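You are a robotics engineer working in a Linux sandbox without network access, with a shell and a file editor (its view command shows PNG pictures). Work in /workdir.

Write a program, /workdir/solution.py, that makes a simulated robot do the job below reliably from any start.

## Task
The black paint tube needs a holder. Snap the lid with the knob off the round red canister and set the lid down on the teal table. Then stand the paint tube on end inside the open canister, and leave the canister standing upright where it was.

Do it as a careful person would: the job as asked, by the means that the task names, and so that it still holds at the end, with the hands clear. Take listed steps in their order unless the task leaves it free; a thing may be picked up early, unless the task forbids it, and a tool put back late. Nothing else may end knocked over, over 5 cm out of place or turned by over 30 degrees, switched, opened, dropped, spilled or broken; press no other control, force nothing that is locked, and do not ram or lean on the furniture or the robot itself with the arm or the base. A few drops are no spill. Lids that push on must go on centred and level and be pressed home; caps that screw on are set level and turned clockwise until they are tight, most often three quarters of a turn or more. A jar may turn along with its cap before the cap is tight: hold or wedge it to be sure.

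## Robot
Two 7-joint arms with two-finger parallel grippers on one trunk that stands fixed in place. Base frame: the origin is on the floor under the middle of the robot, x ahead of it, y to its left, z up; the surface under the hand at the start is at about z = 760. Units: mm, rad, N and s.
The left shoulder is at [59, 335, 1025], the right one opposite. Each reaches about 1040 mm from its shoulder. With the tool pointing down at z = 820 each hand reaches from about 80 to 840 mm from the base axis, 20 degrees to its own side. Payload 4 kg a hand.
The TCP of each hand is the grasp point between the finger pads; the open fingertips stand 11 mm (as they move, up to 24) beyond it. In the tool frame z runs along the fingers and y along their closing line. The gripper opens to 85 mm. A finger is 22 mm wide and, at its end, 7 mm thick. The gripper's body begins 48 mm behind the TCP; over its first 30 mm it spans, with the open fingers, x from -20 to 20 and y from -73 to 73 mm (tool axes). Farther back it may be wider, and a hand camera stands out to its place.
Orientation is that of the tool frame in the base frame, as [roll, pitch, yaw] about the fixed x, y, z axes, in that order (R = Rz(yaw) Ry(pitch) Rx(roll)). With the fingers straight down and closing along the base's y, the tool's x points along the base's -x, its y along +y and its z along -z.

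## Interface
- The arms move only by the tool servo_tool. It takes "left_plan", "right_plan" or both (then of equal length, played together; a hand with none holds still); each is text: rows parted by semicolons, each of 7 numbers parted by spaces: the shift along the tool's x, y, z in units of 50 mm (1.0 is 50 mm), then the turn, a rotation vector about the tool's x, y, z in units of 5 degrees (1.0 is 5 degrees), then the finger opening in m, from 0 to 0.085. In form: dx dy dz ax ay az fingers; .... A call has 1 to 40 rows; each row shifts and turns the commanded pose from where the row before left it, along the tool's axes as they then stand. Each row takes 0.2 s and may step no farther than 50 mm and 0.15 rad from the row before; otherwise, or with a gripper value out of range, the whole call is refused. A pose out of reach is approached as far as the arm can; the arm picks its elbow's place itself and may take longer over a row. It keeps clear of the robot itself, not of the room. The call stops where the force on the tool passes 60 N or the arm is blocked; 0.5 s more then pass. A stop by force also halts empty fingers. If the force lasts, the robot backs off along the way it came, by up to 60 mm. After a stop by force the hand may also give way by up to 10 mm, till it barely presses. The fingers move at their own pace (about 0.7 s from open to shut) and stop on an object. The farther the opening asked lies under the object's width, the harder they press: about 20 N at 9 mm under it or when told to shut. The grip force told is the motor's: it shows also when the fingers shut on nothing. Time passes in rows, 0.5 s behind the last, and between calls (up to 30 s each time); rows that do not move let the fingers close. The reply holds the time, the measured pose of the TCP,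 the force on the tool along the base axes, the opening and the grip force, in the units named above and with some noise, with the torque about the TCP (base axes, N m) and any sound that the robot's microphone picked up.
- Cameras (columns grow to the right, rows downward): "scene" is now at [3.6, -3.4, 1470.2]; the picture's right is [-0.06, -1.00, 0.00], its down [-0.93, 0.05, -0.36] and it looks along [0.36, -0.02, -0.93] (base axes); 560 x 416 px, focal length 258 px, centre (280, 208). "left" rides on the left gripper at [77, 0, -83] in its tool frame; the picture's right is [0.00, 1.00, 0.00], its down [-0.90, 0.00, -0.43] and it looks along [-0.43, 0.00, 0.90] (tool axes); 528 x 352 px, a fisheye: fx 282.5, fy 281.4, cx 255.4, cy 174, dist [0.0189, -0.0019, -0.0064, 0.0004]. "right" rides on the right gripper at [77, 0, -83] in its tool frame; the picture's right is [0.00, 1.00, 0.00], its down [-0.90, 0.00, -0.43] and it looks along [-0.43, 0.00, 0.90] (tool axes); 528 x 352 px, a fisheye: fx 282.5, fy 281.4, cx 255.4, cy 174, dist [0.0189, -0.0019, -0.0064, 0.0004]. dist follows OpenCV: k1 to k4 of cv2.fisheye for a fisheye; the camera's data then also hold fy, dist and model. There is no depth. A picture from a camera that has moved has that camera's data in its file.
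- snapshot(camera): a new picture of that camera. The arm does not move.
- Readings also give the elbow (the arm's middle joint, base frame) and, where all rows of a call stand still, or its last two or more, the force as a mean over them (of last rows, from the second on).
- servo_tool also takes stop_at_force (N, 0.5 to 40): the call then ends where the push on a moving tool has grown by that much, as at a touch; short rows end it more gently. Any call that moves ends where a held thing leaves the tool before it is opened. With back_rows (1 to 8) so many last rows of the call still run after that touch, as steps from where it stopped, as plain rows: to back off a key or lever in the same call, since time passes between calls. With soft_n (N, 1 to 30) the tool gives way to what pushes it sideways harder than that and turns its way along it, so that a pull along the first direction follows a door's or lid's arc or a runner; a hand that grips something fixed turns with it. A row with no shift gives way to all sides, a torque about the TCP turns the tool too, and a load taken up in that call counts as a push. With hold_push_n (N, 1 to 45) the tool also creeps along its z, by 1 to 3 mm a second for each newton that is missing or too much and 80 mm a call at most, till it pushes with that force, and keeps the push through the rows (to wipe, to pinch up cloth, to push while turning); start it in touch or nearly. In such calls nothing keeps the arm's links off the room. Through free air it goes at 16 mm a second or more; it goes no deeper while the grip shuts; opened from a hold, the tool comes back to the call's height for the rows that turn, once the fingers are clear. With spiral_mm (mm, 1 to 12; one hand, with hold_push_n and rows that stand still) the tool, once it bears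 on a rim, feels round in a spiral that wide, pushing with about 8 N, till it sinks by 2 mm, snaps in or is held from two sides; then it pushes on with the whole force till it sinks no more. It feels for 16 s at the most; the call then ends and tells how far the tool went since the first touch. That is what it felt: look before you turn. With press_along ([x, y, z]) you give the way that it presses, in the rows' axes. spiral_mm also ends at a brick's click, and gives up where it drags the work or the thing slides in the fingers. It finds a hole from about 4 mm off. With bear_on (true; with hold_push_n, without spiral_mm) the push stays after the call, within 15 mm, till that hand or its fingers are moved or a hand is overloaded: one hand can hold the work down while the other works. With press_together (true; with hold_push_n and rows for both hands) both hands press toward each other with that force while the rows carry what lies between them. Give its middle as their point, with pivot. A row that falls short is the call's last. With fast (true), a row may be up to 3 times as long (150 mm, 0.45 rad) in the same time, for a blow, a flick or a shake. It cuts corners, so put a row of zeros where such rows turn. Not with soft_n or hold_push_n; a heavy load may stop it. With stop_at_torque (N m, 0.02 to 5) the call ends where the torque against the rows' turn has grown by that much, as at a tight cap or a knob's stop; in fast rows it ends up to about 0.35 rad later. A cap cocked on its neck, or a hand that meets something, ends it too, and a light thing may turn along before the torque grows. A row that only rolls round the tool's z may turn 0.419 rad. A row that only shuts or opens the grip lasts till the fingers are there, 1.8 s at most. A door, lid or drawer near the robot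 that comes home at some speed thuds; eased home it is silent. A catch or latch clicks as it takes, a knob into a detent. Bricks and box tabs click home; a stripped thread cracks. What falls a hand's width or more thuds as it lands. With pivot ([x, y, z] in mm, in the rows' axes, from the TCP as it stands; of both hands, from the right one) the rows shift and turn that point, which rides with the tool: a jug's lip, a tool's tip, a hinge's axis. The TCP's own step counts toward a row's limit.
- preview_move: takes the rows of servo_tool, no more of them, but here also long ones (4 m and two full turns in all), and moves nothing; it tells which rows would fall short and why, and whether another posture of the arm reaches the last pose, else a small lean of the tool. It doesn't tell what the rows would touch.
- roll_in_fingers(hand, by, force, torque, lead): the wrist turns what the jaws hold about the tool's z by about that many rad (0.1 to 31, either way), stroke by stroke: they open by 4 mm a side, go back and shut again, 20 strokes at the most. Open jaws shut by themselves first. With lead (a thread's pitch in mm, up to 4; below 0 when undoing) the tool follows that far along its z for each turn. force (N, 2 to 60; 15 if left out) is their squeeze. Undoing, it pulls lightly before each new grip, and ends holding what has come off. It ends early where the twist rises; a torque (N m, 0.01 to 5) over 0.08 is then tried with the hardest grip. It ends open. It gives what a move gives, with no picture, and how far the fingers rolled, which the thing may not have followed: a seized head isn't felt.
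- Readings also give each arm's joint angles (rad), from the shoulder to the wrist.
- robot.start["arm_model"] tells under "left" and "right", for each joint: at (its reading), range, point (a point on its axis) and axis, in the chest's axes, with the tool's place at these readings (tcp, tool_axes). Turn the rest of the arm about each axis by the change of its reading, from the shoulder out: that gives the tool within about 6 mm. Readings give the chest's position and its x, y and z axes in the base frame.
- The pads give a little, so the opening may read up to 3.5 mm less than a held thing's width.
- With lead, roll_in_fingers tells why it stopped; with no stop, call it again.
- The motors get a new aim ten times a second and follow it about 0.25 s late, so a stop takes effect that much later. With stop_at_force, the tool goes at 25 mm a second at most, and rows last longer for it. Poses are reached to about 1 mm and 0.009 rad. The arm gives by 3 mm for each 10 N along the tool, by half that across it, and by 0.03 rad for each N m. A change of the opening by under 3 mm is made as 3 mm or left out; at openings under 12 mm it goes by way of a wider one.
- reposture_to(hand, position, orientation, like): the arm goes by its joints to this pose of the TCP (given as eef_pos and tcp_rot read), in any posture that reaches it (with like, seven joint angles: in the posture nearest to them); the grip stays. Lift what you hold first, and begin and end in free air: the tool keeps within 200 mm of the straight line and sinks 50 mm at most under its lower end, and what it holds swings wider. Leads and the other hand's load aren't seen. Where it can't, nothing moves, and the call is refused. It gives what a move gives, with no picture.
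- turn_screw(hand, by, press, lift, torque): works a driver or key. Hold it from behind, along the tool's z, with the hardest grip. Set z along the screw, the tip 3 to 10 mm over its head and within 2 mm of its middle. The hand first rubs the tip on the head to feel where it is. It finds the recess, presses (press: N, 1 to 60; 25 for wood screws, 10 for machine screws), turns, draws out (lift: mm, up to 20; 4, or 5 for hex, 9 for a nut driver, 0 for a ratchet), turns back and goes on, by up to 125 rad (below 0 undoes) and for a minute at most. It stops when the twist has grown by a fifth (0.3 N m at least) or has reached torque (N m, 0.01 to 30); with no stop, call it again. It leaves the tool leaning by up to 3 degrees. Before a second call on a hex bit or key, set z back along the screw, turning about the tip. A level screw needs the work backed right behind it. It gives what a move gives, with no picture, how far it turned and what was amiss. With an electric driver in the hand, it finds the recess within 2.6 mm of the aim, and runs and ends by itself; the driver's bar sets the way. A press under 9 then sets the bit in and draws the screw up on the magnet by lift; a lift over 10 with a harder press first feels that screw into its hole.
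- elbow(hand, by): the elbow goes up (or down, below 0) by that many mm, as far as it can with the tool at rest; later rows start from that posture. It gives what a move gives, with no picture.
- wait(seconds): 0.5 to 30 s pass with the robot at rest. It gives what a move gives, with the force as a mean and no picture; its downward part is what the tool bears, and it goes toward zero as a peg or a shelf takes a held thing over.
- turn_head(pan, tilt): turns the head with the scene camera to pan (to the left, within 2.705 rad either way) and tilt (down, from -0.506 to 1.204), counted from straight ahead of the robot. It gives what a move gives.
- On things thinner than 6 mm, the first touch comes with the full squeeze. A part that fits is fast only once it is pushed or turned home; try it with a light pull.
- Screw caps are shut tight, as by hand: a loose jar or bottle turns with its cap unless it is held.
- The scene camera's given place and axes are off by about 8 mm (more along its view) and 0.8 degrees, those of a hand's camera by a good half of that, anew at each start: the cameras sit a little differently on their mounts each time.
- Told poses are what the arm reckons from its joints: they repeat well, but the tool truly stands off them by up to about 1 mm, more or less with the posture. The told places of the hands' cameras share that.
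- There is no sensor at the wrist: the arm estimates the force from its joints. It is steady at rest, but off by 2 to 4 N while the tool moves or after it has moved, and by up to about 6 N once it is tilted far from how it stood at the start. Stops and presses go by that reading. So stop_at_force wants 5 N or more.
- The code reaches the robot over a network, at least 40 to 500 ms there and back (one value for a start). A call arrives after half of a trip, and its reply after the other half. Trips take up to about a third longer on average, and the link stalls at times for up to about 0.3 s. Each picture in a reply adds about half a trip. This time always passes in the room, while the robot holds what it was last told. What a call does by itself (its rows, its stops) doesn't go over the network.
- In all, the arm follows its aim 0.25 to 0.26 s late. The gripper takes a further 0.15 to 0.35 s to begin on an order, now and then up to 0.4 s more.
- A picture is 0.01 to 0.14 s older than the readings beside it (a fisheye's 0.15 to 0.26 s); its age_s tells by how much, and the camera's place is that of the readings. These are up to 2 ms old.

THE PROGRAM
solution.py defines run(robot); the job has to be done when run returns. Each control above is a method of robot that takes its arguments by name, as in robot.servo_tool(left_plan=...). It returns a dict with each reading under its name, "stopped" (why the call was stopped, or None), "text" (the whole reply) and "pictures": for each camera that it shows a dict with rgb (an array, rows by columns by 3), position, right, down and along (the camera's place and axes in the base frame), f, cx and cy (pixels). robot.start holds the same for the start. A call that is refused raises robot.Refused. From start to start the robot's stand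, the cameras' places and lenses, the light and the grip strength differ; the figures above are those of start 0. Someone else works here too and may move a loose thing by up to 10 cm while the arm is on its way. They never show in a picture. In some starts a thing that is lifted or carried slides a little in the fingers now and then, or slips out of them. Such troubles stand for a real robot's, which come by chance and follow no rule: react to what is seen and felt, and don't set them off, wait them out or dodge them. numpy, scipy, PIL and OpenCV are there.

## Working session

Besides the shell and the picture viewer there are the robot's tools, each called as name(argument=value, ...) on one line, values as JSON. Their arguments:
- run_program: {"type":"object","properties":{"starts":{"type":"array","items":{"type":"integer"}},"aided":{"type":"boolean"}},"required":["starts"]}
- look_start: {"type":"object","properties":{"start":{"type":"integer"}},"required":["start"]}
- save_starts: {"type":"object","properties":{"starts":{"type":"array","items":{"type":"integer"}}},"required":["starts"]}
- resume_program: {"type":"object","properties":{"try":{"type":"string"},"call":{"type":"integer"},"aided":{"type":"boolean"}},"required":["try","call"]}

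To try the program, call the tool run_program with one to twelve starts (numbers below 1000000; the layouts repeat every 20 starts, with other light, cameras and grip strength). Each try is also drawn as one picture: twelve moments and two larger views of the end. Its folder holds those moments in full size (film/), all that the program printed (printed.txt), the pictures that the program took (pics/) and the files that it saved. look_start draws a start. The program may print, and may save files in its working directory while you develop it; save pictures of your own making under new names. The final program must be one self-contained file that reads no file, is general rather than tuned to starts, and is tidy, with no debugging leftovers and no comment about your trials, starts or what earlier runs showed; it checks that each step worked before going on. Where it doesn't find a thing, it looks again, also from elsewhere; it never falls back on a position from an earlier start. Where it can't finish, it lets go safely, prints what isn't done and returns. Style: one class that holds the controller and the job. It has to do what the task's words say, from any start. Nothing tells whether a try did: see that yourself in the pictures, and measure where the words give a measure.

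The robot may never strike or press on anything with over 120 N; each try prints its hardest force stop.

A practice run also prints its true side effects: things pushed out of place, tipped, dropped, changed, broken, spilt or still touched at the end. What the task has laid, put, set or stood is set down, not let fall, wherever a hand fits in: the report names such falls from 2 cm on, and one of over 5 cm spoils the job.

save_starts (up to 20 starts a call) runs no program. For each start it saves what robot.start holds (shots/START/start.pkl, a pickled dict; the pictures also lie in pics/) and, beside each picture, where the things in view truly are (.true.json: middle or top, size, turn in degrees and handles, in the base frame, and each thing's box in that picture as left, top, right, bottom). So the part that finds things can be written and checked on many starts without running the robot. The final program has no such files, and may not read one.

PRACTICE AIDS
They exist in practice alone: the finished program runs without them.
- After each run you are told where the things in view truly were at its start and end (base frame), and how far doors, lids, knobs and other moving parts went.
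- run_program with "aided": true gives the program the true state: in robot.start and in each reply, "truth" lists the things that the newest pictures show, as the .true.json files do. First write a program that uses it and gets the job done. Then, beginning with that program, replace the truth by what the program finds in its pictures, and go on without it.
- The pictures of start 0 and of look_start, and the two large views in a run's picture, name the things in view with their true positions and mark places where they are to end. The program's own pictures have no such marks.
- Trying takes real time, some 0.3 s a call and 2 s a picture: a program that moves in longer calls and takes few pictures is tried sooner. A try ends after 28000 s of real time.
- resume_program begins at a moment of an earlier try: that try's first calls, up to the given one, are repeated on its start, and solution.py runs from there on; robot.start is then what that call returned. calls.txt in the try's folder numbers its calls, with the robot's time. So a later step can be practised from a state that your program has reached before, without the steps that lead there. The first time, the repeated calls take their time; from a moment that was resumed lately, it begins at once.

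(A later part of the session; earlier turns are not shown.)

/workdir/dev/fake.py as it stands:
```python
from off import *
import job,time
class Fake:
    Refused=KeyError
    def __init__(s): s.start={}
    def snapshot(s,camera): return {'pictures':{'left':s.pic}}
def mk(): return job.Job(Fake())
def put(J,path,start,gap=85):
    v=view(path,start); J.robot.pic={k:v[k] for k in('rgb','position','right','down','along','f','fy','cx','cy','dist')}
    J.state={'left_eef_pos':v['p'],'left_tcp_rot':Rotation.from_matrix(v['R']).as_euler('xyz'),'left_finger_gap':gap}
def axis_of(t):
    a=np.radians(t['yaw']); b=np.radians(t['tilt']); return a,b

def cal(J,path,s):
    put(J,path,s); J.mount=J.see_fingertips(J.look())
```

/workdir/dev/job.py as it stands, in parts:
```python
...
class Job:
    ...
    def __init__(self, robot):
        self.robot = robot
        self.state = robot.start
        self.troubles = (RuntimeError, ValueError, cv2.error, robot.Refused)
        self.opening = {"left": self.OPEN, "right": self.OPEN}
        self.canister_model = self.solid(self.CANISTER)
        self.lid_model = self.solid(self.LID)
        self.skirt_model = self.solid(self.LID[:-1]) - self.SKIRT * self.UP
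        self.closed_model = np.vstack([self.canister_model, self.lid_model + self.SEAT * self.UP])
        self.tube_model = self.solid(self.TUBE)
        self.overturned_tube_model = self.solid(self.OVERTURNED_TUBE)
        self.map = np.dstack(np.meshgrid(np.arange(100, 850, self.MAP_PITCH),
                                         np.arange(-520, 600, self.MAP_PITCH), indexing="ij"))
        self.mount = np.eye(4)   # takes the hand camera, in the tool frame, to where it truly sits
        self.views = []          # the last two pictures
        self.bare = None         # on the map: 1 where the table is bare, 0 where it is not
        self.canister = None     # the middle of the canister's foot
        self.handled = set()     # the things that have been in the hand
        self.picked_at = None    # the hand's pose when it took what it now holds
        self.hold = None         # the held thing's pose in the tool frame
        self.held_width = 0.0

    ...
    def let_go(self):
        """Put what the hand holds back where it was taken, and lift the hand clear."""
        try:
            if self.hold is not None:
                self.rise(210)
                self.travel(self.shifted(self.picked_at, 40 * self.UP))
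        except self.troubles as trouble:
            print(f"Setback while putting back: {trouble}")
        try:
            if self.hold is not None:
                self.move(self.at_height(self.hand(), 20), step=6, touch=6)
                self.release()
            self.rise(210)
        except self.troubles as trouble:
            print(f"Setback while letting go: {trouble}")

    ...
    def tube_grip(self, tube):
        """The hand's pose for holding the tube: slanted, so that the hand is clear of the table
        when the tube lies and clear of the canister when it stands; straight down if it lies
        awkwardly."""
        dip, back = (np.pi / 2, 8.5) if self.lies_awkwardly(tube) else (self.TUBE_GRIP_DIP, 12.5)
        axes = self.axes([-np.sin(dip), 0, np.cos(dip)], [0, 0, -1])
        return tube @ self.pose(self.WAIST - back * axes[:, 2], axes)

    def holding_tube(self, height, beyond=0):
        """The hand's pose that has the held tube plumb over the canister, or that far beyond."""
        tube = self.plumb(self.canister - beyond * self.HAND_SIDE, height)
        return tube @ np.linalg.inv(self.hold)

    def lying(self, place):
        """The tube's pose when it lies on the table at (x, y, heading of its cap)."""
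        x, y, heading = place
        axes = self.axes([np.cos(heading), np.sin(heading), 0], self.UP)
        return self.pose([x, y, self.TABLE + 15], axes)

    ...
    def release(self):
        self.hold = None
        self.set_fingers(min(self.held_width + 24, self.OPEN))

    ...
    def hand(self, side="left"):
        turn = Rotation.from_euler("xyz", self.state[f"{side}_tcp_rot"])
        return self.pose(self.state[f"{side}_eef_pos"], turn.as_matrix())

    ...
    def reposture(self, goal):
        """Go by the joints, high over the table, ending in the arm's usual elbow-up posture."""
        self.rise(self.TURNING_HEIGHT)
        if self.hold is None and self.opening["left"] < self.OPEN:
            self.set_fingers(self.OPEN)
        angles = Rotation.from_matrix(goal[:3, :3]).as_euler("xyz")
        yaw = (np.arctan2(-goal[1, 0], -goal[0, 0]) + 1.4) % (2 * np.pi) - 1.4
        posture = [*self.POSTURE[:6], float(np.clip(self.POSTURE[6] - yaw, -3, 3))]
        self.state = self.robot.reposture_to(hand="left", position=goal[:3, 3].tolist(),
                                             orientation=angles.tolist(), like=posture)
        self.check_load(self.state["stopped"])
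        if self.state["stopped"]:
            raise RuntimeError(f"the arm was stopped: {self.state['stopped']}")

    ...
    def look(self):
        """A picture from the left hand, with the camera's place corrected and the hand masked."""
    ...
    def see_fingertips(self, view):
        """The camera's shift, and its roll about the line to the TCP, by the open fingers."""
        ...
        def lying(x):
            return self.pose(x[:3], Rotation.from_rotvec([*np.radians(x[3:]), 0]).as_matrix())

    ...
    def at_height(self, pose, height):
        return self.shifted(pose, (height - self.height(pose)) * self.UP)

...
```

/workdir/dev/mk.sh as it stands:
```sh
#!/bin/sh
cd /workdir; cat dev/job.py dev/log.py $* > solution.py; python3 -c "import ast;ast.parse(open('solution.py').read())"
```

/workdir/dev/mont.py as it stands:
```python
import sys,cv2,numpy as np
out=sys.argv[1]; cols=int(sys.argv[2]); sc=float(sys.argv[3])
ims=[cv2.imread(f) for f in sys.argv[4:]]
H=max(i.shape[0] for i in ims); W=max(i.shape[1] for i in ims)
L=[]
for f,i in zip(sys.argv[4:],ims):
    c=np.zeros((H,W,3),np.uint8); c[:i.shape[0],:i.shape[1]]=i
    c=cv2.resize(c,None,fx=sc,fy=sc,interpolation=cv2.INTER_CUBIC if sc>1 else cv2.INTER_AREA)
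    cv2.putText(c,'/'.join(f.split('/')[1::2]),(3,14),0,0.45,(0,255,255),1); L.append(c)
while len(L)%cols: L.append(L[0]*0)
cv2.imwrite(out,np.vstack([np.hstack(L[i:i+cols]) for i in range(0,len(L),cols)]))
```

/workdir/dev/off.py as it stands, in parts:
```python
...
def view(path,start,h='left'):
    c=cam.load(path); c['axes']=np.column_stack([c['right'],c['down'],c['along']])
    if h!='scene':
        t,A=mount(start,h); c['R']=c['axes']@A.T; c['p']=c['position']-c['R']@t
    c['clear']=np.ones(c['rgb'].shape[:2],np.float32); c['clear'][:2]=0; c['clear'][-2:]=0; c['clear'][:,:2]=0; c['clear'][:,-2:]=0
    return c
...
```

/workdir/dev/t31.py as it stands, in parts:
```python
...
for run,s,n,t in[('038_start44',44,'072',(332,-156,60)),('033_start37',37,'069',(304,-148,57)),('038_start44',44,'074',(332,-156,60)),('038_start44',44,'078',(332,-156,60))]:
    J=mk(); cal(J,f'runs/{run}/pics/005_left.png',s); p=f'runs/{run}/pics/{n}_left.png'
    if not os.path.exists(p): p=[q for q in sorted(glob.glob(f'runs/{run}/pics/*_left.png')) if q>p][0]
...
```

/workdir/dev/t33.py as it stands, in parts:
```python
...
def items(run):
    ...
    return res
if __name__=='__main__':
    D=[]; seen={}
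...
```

View /workdir/runs/041_start103/film.png

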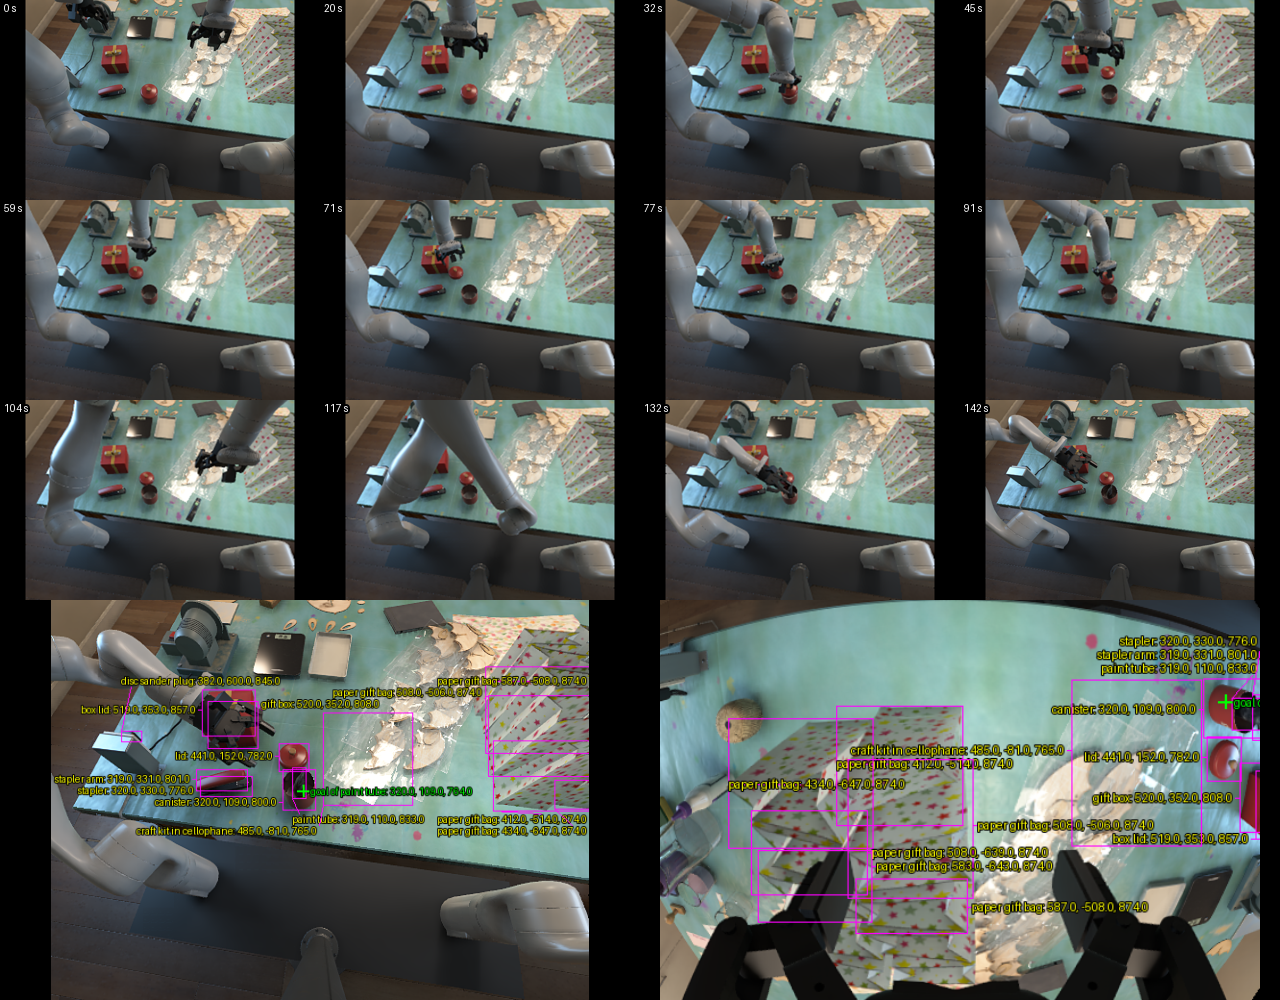

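```bash
cd /workdir; cat > dev/x9.py <<'EOF'
class X(Logged):
    def run(s):
        s.opening['left']=0.0; s.canister=np.array([420,109,760.])
        T=s.lying([379,-140,np.radians(-20)]); s.hold=np.linalg.inv(s.tube_grip(T))@T; s.held_width=35
        print(s.hand()[:3,3],s.state['left_joint angles'])
        goal=s.at_height(s.holding_tube(110,70),250)
        angles=Rotation.from_matrix(goal[:3,:3]).as_euler('xyz')
        yaw=(np.arctan2(-goal[1,0],-goal[0,0])+1.4)%(2*np.pi)-1.4
        print(goal[:3,3],angles,yaw)
        for like in([*s.POSTURE[:6],float(np.clip(s.POSTURE[6]-yaw,-3,3))],)*3+(s.POSTURE,[-0.9,1.0,-1.3,1.9,-0.2,0.9,1.8],None):
            try:
                r=s.robot.reposture_to(hand='left',position=goal[:3,3].tolist(),orientation=angles.tolist(),**({'like':like} if like else {}))
                print('ok',like,r['left_joint angles'],r['clock']); break
            except s.robot.Refused as e: print('refused',like,e)
def run(robot):
    try: X(robot).run()
    except Exception as e: print('crash',repr(e))
EOF
sh dev/mk.sh dev/x9.py; grep -h 'repo .*-0.8[67]' runs/0[34]*/log.txt | grep 'gap 3' | sed 's/.* q //' | sort | uniq -c | sort -rn | head -20
```

```text
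      6 [-0.7  1.  -1.3  1.9 -0.2  0.8  1.6] 
      3 [-0.6  1.  -1.4  2.  -0.3  0.5  1.6] 
      1 [-1.   0.9 -1.5  2.3 -0.3  0.6  1.7] 
      1 [-0.9  1.  -1.4  2.1 -0.2  0.7  1.6] 
      1 [-0.9  0.9 -1.5  2.3 -0.5  0.5  1.9] 
      1 [-0.8  1.  -1.4  2.  -0.3  0.7  1.7] 
      1 [-0.8  0.9 -1.4  2.2 -0.5  0.6  1.9] 
      1 [-0.8  0.9 -1.4  2.2 -0.4  0.6  1.8] 
      1 [-0.8  0.9 -1.4  2.2 -0.4  0.6  1.7] 
      1 [-0.8  0.9 -1.4  2.1 -0.3  0.6  1.7] 
      1 [-0.8  0.9 -1.3  2.1 -0.3  0.7  1.7] 
      1 [-0.8  0.8 -1.4  2.2 -0.5  0.6  1.9] 
      1 [-0.7  1.  -1.3  1.9 -0.2  0.7  1.6] 
      1 [-0.6  0.9 -1.3  2.  -0.4  0.6  1.8] 
```

resume_program(try="041_start101", call=40, aided=true)

```text
start 101: the program ran to its end; ended at 71 s after 2 calls; force stops 0; side effects: paint tube is still touched; picture: runs/042_start101/film.png
truly, at the start (base frame, mm): canister middle [420.0, 110.0, 800.0], turned 90.0 degrees; paint tube middle [379.0, -140.0, 775.0], turned 160.0 degrees; box lid middle [620.0, 350.0, 857.0], turned 102.0 degrees; lid middle [420.0, 110.0, 848.0], turned 90.0 degrees; stapler arm middle [420.0, 331.0, 801.0], turned to -0.0 degrees (shut 0.0, open 9.0); stapler middle [420.0, 330.0, 776.0], turned 110.0 degrees; gift box middle [620.0, 350.0, 808.0], turned 102.0 degrees; craft kit in cellophane middle [585.0, -81.0, 765.0], turned 66.0 degrees; craft kit in cellophane middle [604.0, -208.0, 768.0], turned 68.0 degrees; disc sander plug middle [482.0, 600.0, 845.0], turned 90.0 degrees; paper gift bag middle [511.0, -514.0, 874.0]; paper gift bag middle [608.0, -507.0, 874.0]
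truly, at the end (base frame, mm): canister middle [420.0, 109.0, 800.0], turned 90.0 degrees; paint tube middle [401.0, 40.0, 976.0], turned -105.0 degrees; oval tin top [420.0, 109.0, 764.0], turned 90.0 degrees; lid middle [593.0, 159.0, 782.0], turned 90.0 degrees; stapler arm middle [420.0, 331.0, 801.0], turned to -0.0 degrees (shut 0.0, open 9.0); craft kit in cellophane middle [585.0, -81.0, 765.0], turned 66.0 degrees; paper gift bag middle [511.0, -514.0, 874.0]; stapler middle [420.0, 330.0, 776.0], turned 110.0 degrees; box lid middle [620.0, 350.0, 857.0], turned 102.0 degrees; paper gift bag middle [608.0, -507.0, 874.0]; paper gift bag middle [534.0, -648.0, 874.0]; gift box middle [620.0, 350.0, 808.0], turned 102.0 degrees; craft kit in cellophane middle [604.0, -208.0, 768.0], turned 68.0 degrees; paper gift bag middle [608.0, -640.0, 874.0]
truly, parts that move: stapler arm turns from 0 (shut) to 9 (open) degrees: -0 at the start, -0 to -0 on the way, -0 at the end
[ 348.4 -127.1 1009.4] [0.602, 0.536, -0.906, 1.578, 0.885, 1.129, 1.747]
[ 404.6   51.5 1010. ] [-3.1 -1.1 -1.8] 1.3089110621143774
refused [-0.25, 0.4, -1.05, 1.5, 0.35, 1.45, 0.9910889378856225] it found no way there; nothing moved
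ok [-0.25, 0.4, -1.05, 1.5, 0.35, 1.45, 0.9910889378856225] [-0.721, 1.014, -1.326, 1.881, -0.206, 0.766, 1.634] 71.0
```

```bash
cd /workdir; python3 - <<'EOF'
s=open('dev/job.py').read()
def rep(a,b,n=1):
    global s
    assert s.count(a)==n,(a,s.count(a))
    s=s.replace(a,b)
rep('''        self.state = self.robot.reposture_to(hand="left", position=goal[:3, 3].tolist(),
                                             orientation=angles.tolist(), like=posture)
''','''        for attempts_left in reversed(range(self.ATTEMPTS)):
            try:
                self.state = self.robot.reposture_to(hand="left", position=goal[:3, 3].tolist(),
                                                     orientation=angles.tolist(), like=posture)
                break
            except self.robot.Refused:
                if not attempts_left:
                    raise
''')
rep('''        """Go by the joints, high over the table, ending in the arm's usual elbow-up posture."""''','''        """Go by the joints, high over the table, ending in the arm's usual elbow-up posture.
        If the robot finds no way there, it is asked again."""''')
rep('''            self.hold = None
            raise RuntimeError("what the hand held has slipped out")''','''            self.release()
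            raise RuntimeError("what the hand held has slipped out")''')
open('dev/job.py','w').write(s)
EOF
cat > dev/t35.py <<'EOF'
from fake import *
from multiprocessing import Pool
class T(job.Job):
    def fit(s,*a,**k):
        r=super().fit(*a,**k); s.all.append(r); return r
def one(o):
    p,s=o; J=T(Fake()); J.all=[]; put(J,p,s); t0=time.time(); m=J.see_fingertips(J.look()); F=J.all[4::5]
    b=max(F,key=lambda r:r[1]); return s,p,m is not None,len(F),round(float(b[1]),2),b[0].round(1).tolist(),round(time.time()-t0,1)
if __name__=='__main__':
    runs={}
    for run in sorted(glob.glob('runs/*'))[::-1]:
        p=run+'/pics/005_left.png'
        if os.path.exists(p) and abs(view(p,50)['p'][2]-1080)<3: runs.setdefault(int(run.split('start')[1]),p)
    R=Pool(2).map(one,[(p,s) for s,p in runs.items()]); print(len(R))
    for r in sorted(R,key=lambda r:r[4])[:10]: print(*r)
    print([(r[0],r[3]) for r in R if r[3]>1])
EOF
python3 dev/t35.py; python3 dev/mont.py v/a.png 2 1.3 runs/041_start109/pics/005_left.png runs/041_start109/pics/007_left.png
```

```text
48
109 runs/041_start109/pics/005_left.png False 27 0.83 [-2.8, -4.7, 6.7, -1.5] 0.8
52 runs/040_start52/pics/005_left.png False 27 0.83 [-1.6, 2.7, 6.5, -1.4] 0.6
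41 runs/038_start41/pics/005_left.png False 27 0.85 [1.5, -2.4, -0.3, -0.2] 0.8
32 runs/024_start32/pics/005_left.png False 27 0.85 [4.3, -2.0, 5.3, -0.4] 0.7
44 runs/038_start44/pics/005_left.png True 1 0.89 [-2.7, 4.0, 3.3, -0.0] 0.1
101 runs/041_start101/pics/005_left.png True 1 0.9 [1.2, -2.4, -6.5, 0.2] 0.0
100 runs/041_start100/pics/005_left.png True 1 0.91 [-3.3, -2.2, -0.5, 0.3] 0.0
24 runs/016_start24/pics/005_left.png True 1 0.91 [1.2, -2.8, -5.7, -0.2] 0.0
102 runs/041_start102/pics/005_left.png True 1 0.92 [-3.6, -1.7, 6.2, -0.2] 0.1
29 runs/033_start29/pics/005_left.png True 1 0.92 [-5.4, -0.3, 3.9, 0.3] 0.0
[(109, 27), (52, 27), (41, 27), (32, 27), (18, 3)][ WARN:0@0.014] global loadsave.cpp:275 findDecoder imread_('runs/041_start109/pics/007_left.png'): can't open/read file: check file path/integrity
Traceback (most recent call last):
  File "/workdir/dev/mont.py", line 4, in <module>
    H=max(i.shape[0] for i in ims); W=max(i.shape[1] for i in ims)
  File "/workdir/dev/mont.py", line 4, in <genexpr>
    H=max(i.shape[0] for i in ims); W=max(i.shape[1] for i in ims)
          ^^^^^^^
AttributeError: 'NoneType' object has no attribute 'shape'
```

View /workdir/v/a.png

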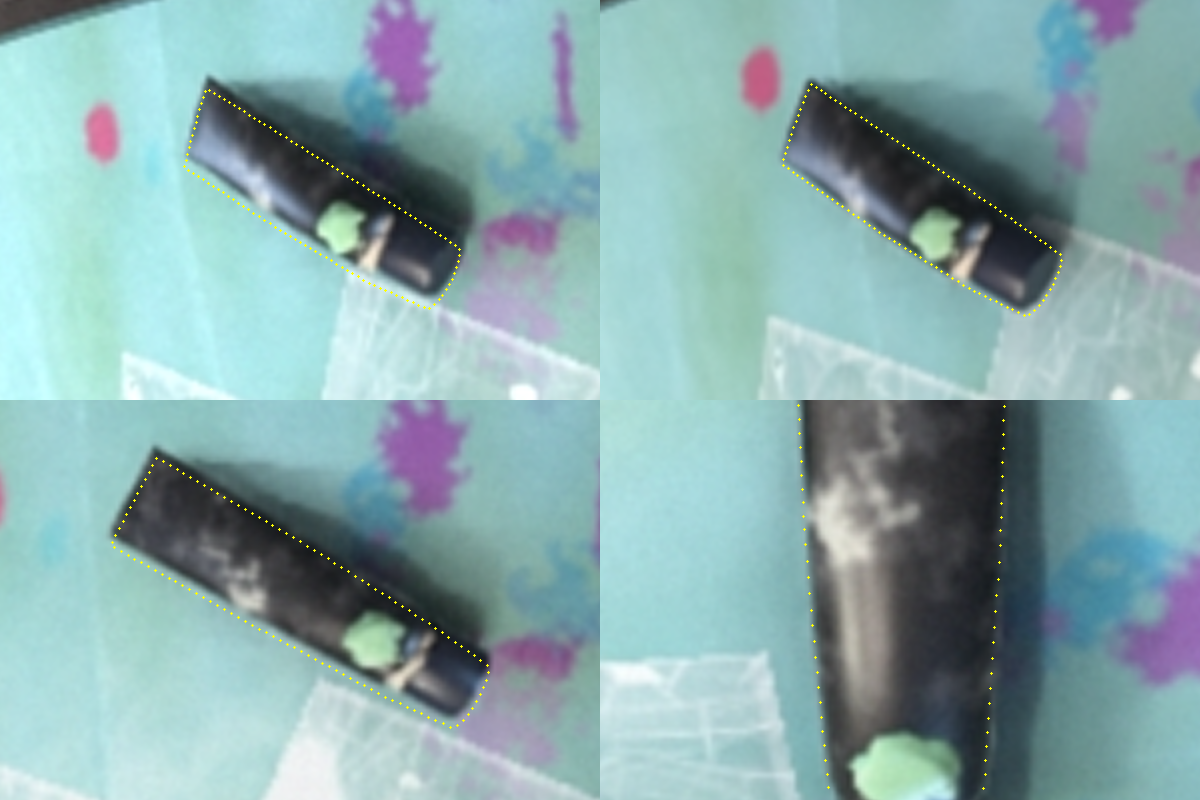

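```bash
cd /workdir; for r in 041_start109 040_start52 038_start41 024_start32; do ls runs/$r/pics/*_left.png | sed -n 2,3p; done > v/l.txt; python3 dev/mont.py v/a.png 4 0.7 $(cat v/l.txt); python3 - <<'EOF'
import sys; sys.path.insert(0,'dev')
from t35 import *
for p in open('v/l.txt').read().split(): print(*one((p,int(p.split('start')[1].split('/')[0]))))
EOF
```

```text
109 runs/041_start109/pics/005_left.png False 27 0.83 [-2.8, -4.7, 6.7, -1.5] 0.7
109 runs/041_start109/pics/008_left.png True 2 0.98 [-2.1, -4.7, 7.2, -0.4] 0.0
52 runs/040_start52/pics/005_left.png False 27 0.83 [-1.6, 2.7, 6.5, -1.4] 0.6
52 runs/040_start52/pics/008_left.png True 1 1.0 [0.0, 3.1, 7.0, 0.4] 0.0
41 runs/038_start41/pics/005_left.png False 27 0.85 [1.5, -2.4, -0.3, -0.2] 0.7
41 runs/038_start41/pics/008_left.png True 1 0.98 [1.6, -2.4, -0.2, -0.1] 0.0
32 runs/024_start32/pics/005_left.png False 27 0.85 [4.3, -2.0, 5.3, -0.4] 0.6
32 runs/024_start32/pics/007_left.png True 1 1.0 [4.2, -1.9, 5.3, -0.4] 0.0
```

View /workdir/v/a.png

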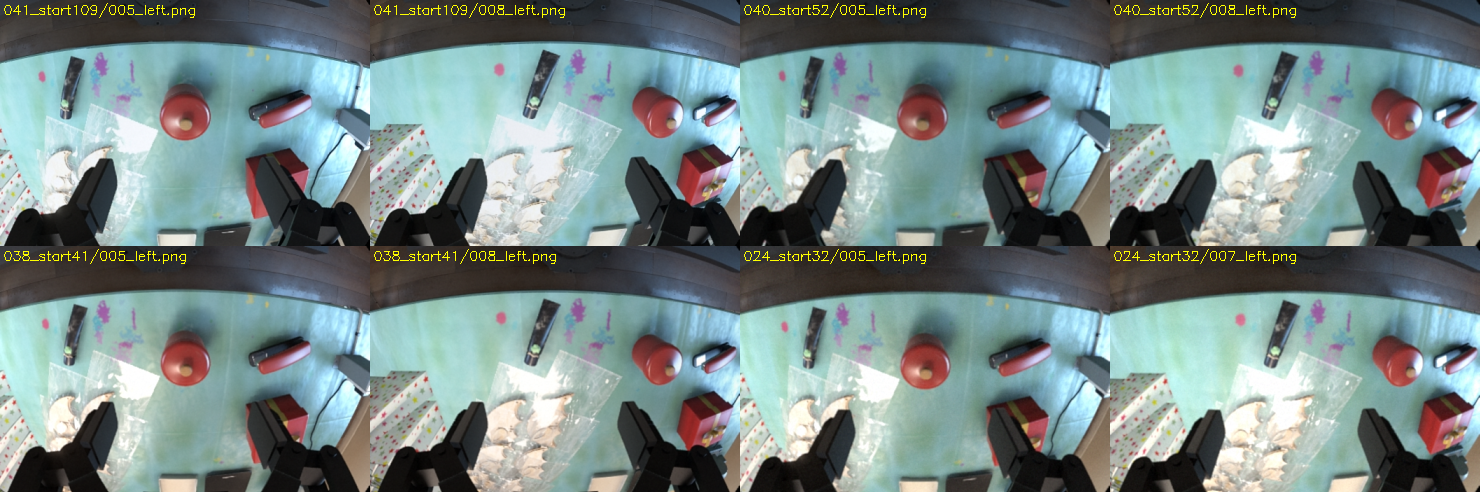

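```bash
cd /workdir; cp dev/job.py solution.py; python3 -c "import solution"; awk 'length>100' solution.py; md5sum solution.py
```

```text
3a94995ce1040f9c15fb1ad77bfcc8ea  solution.py
```

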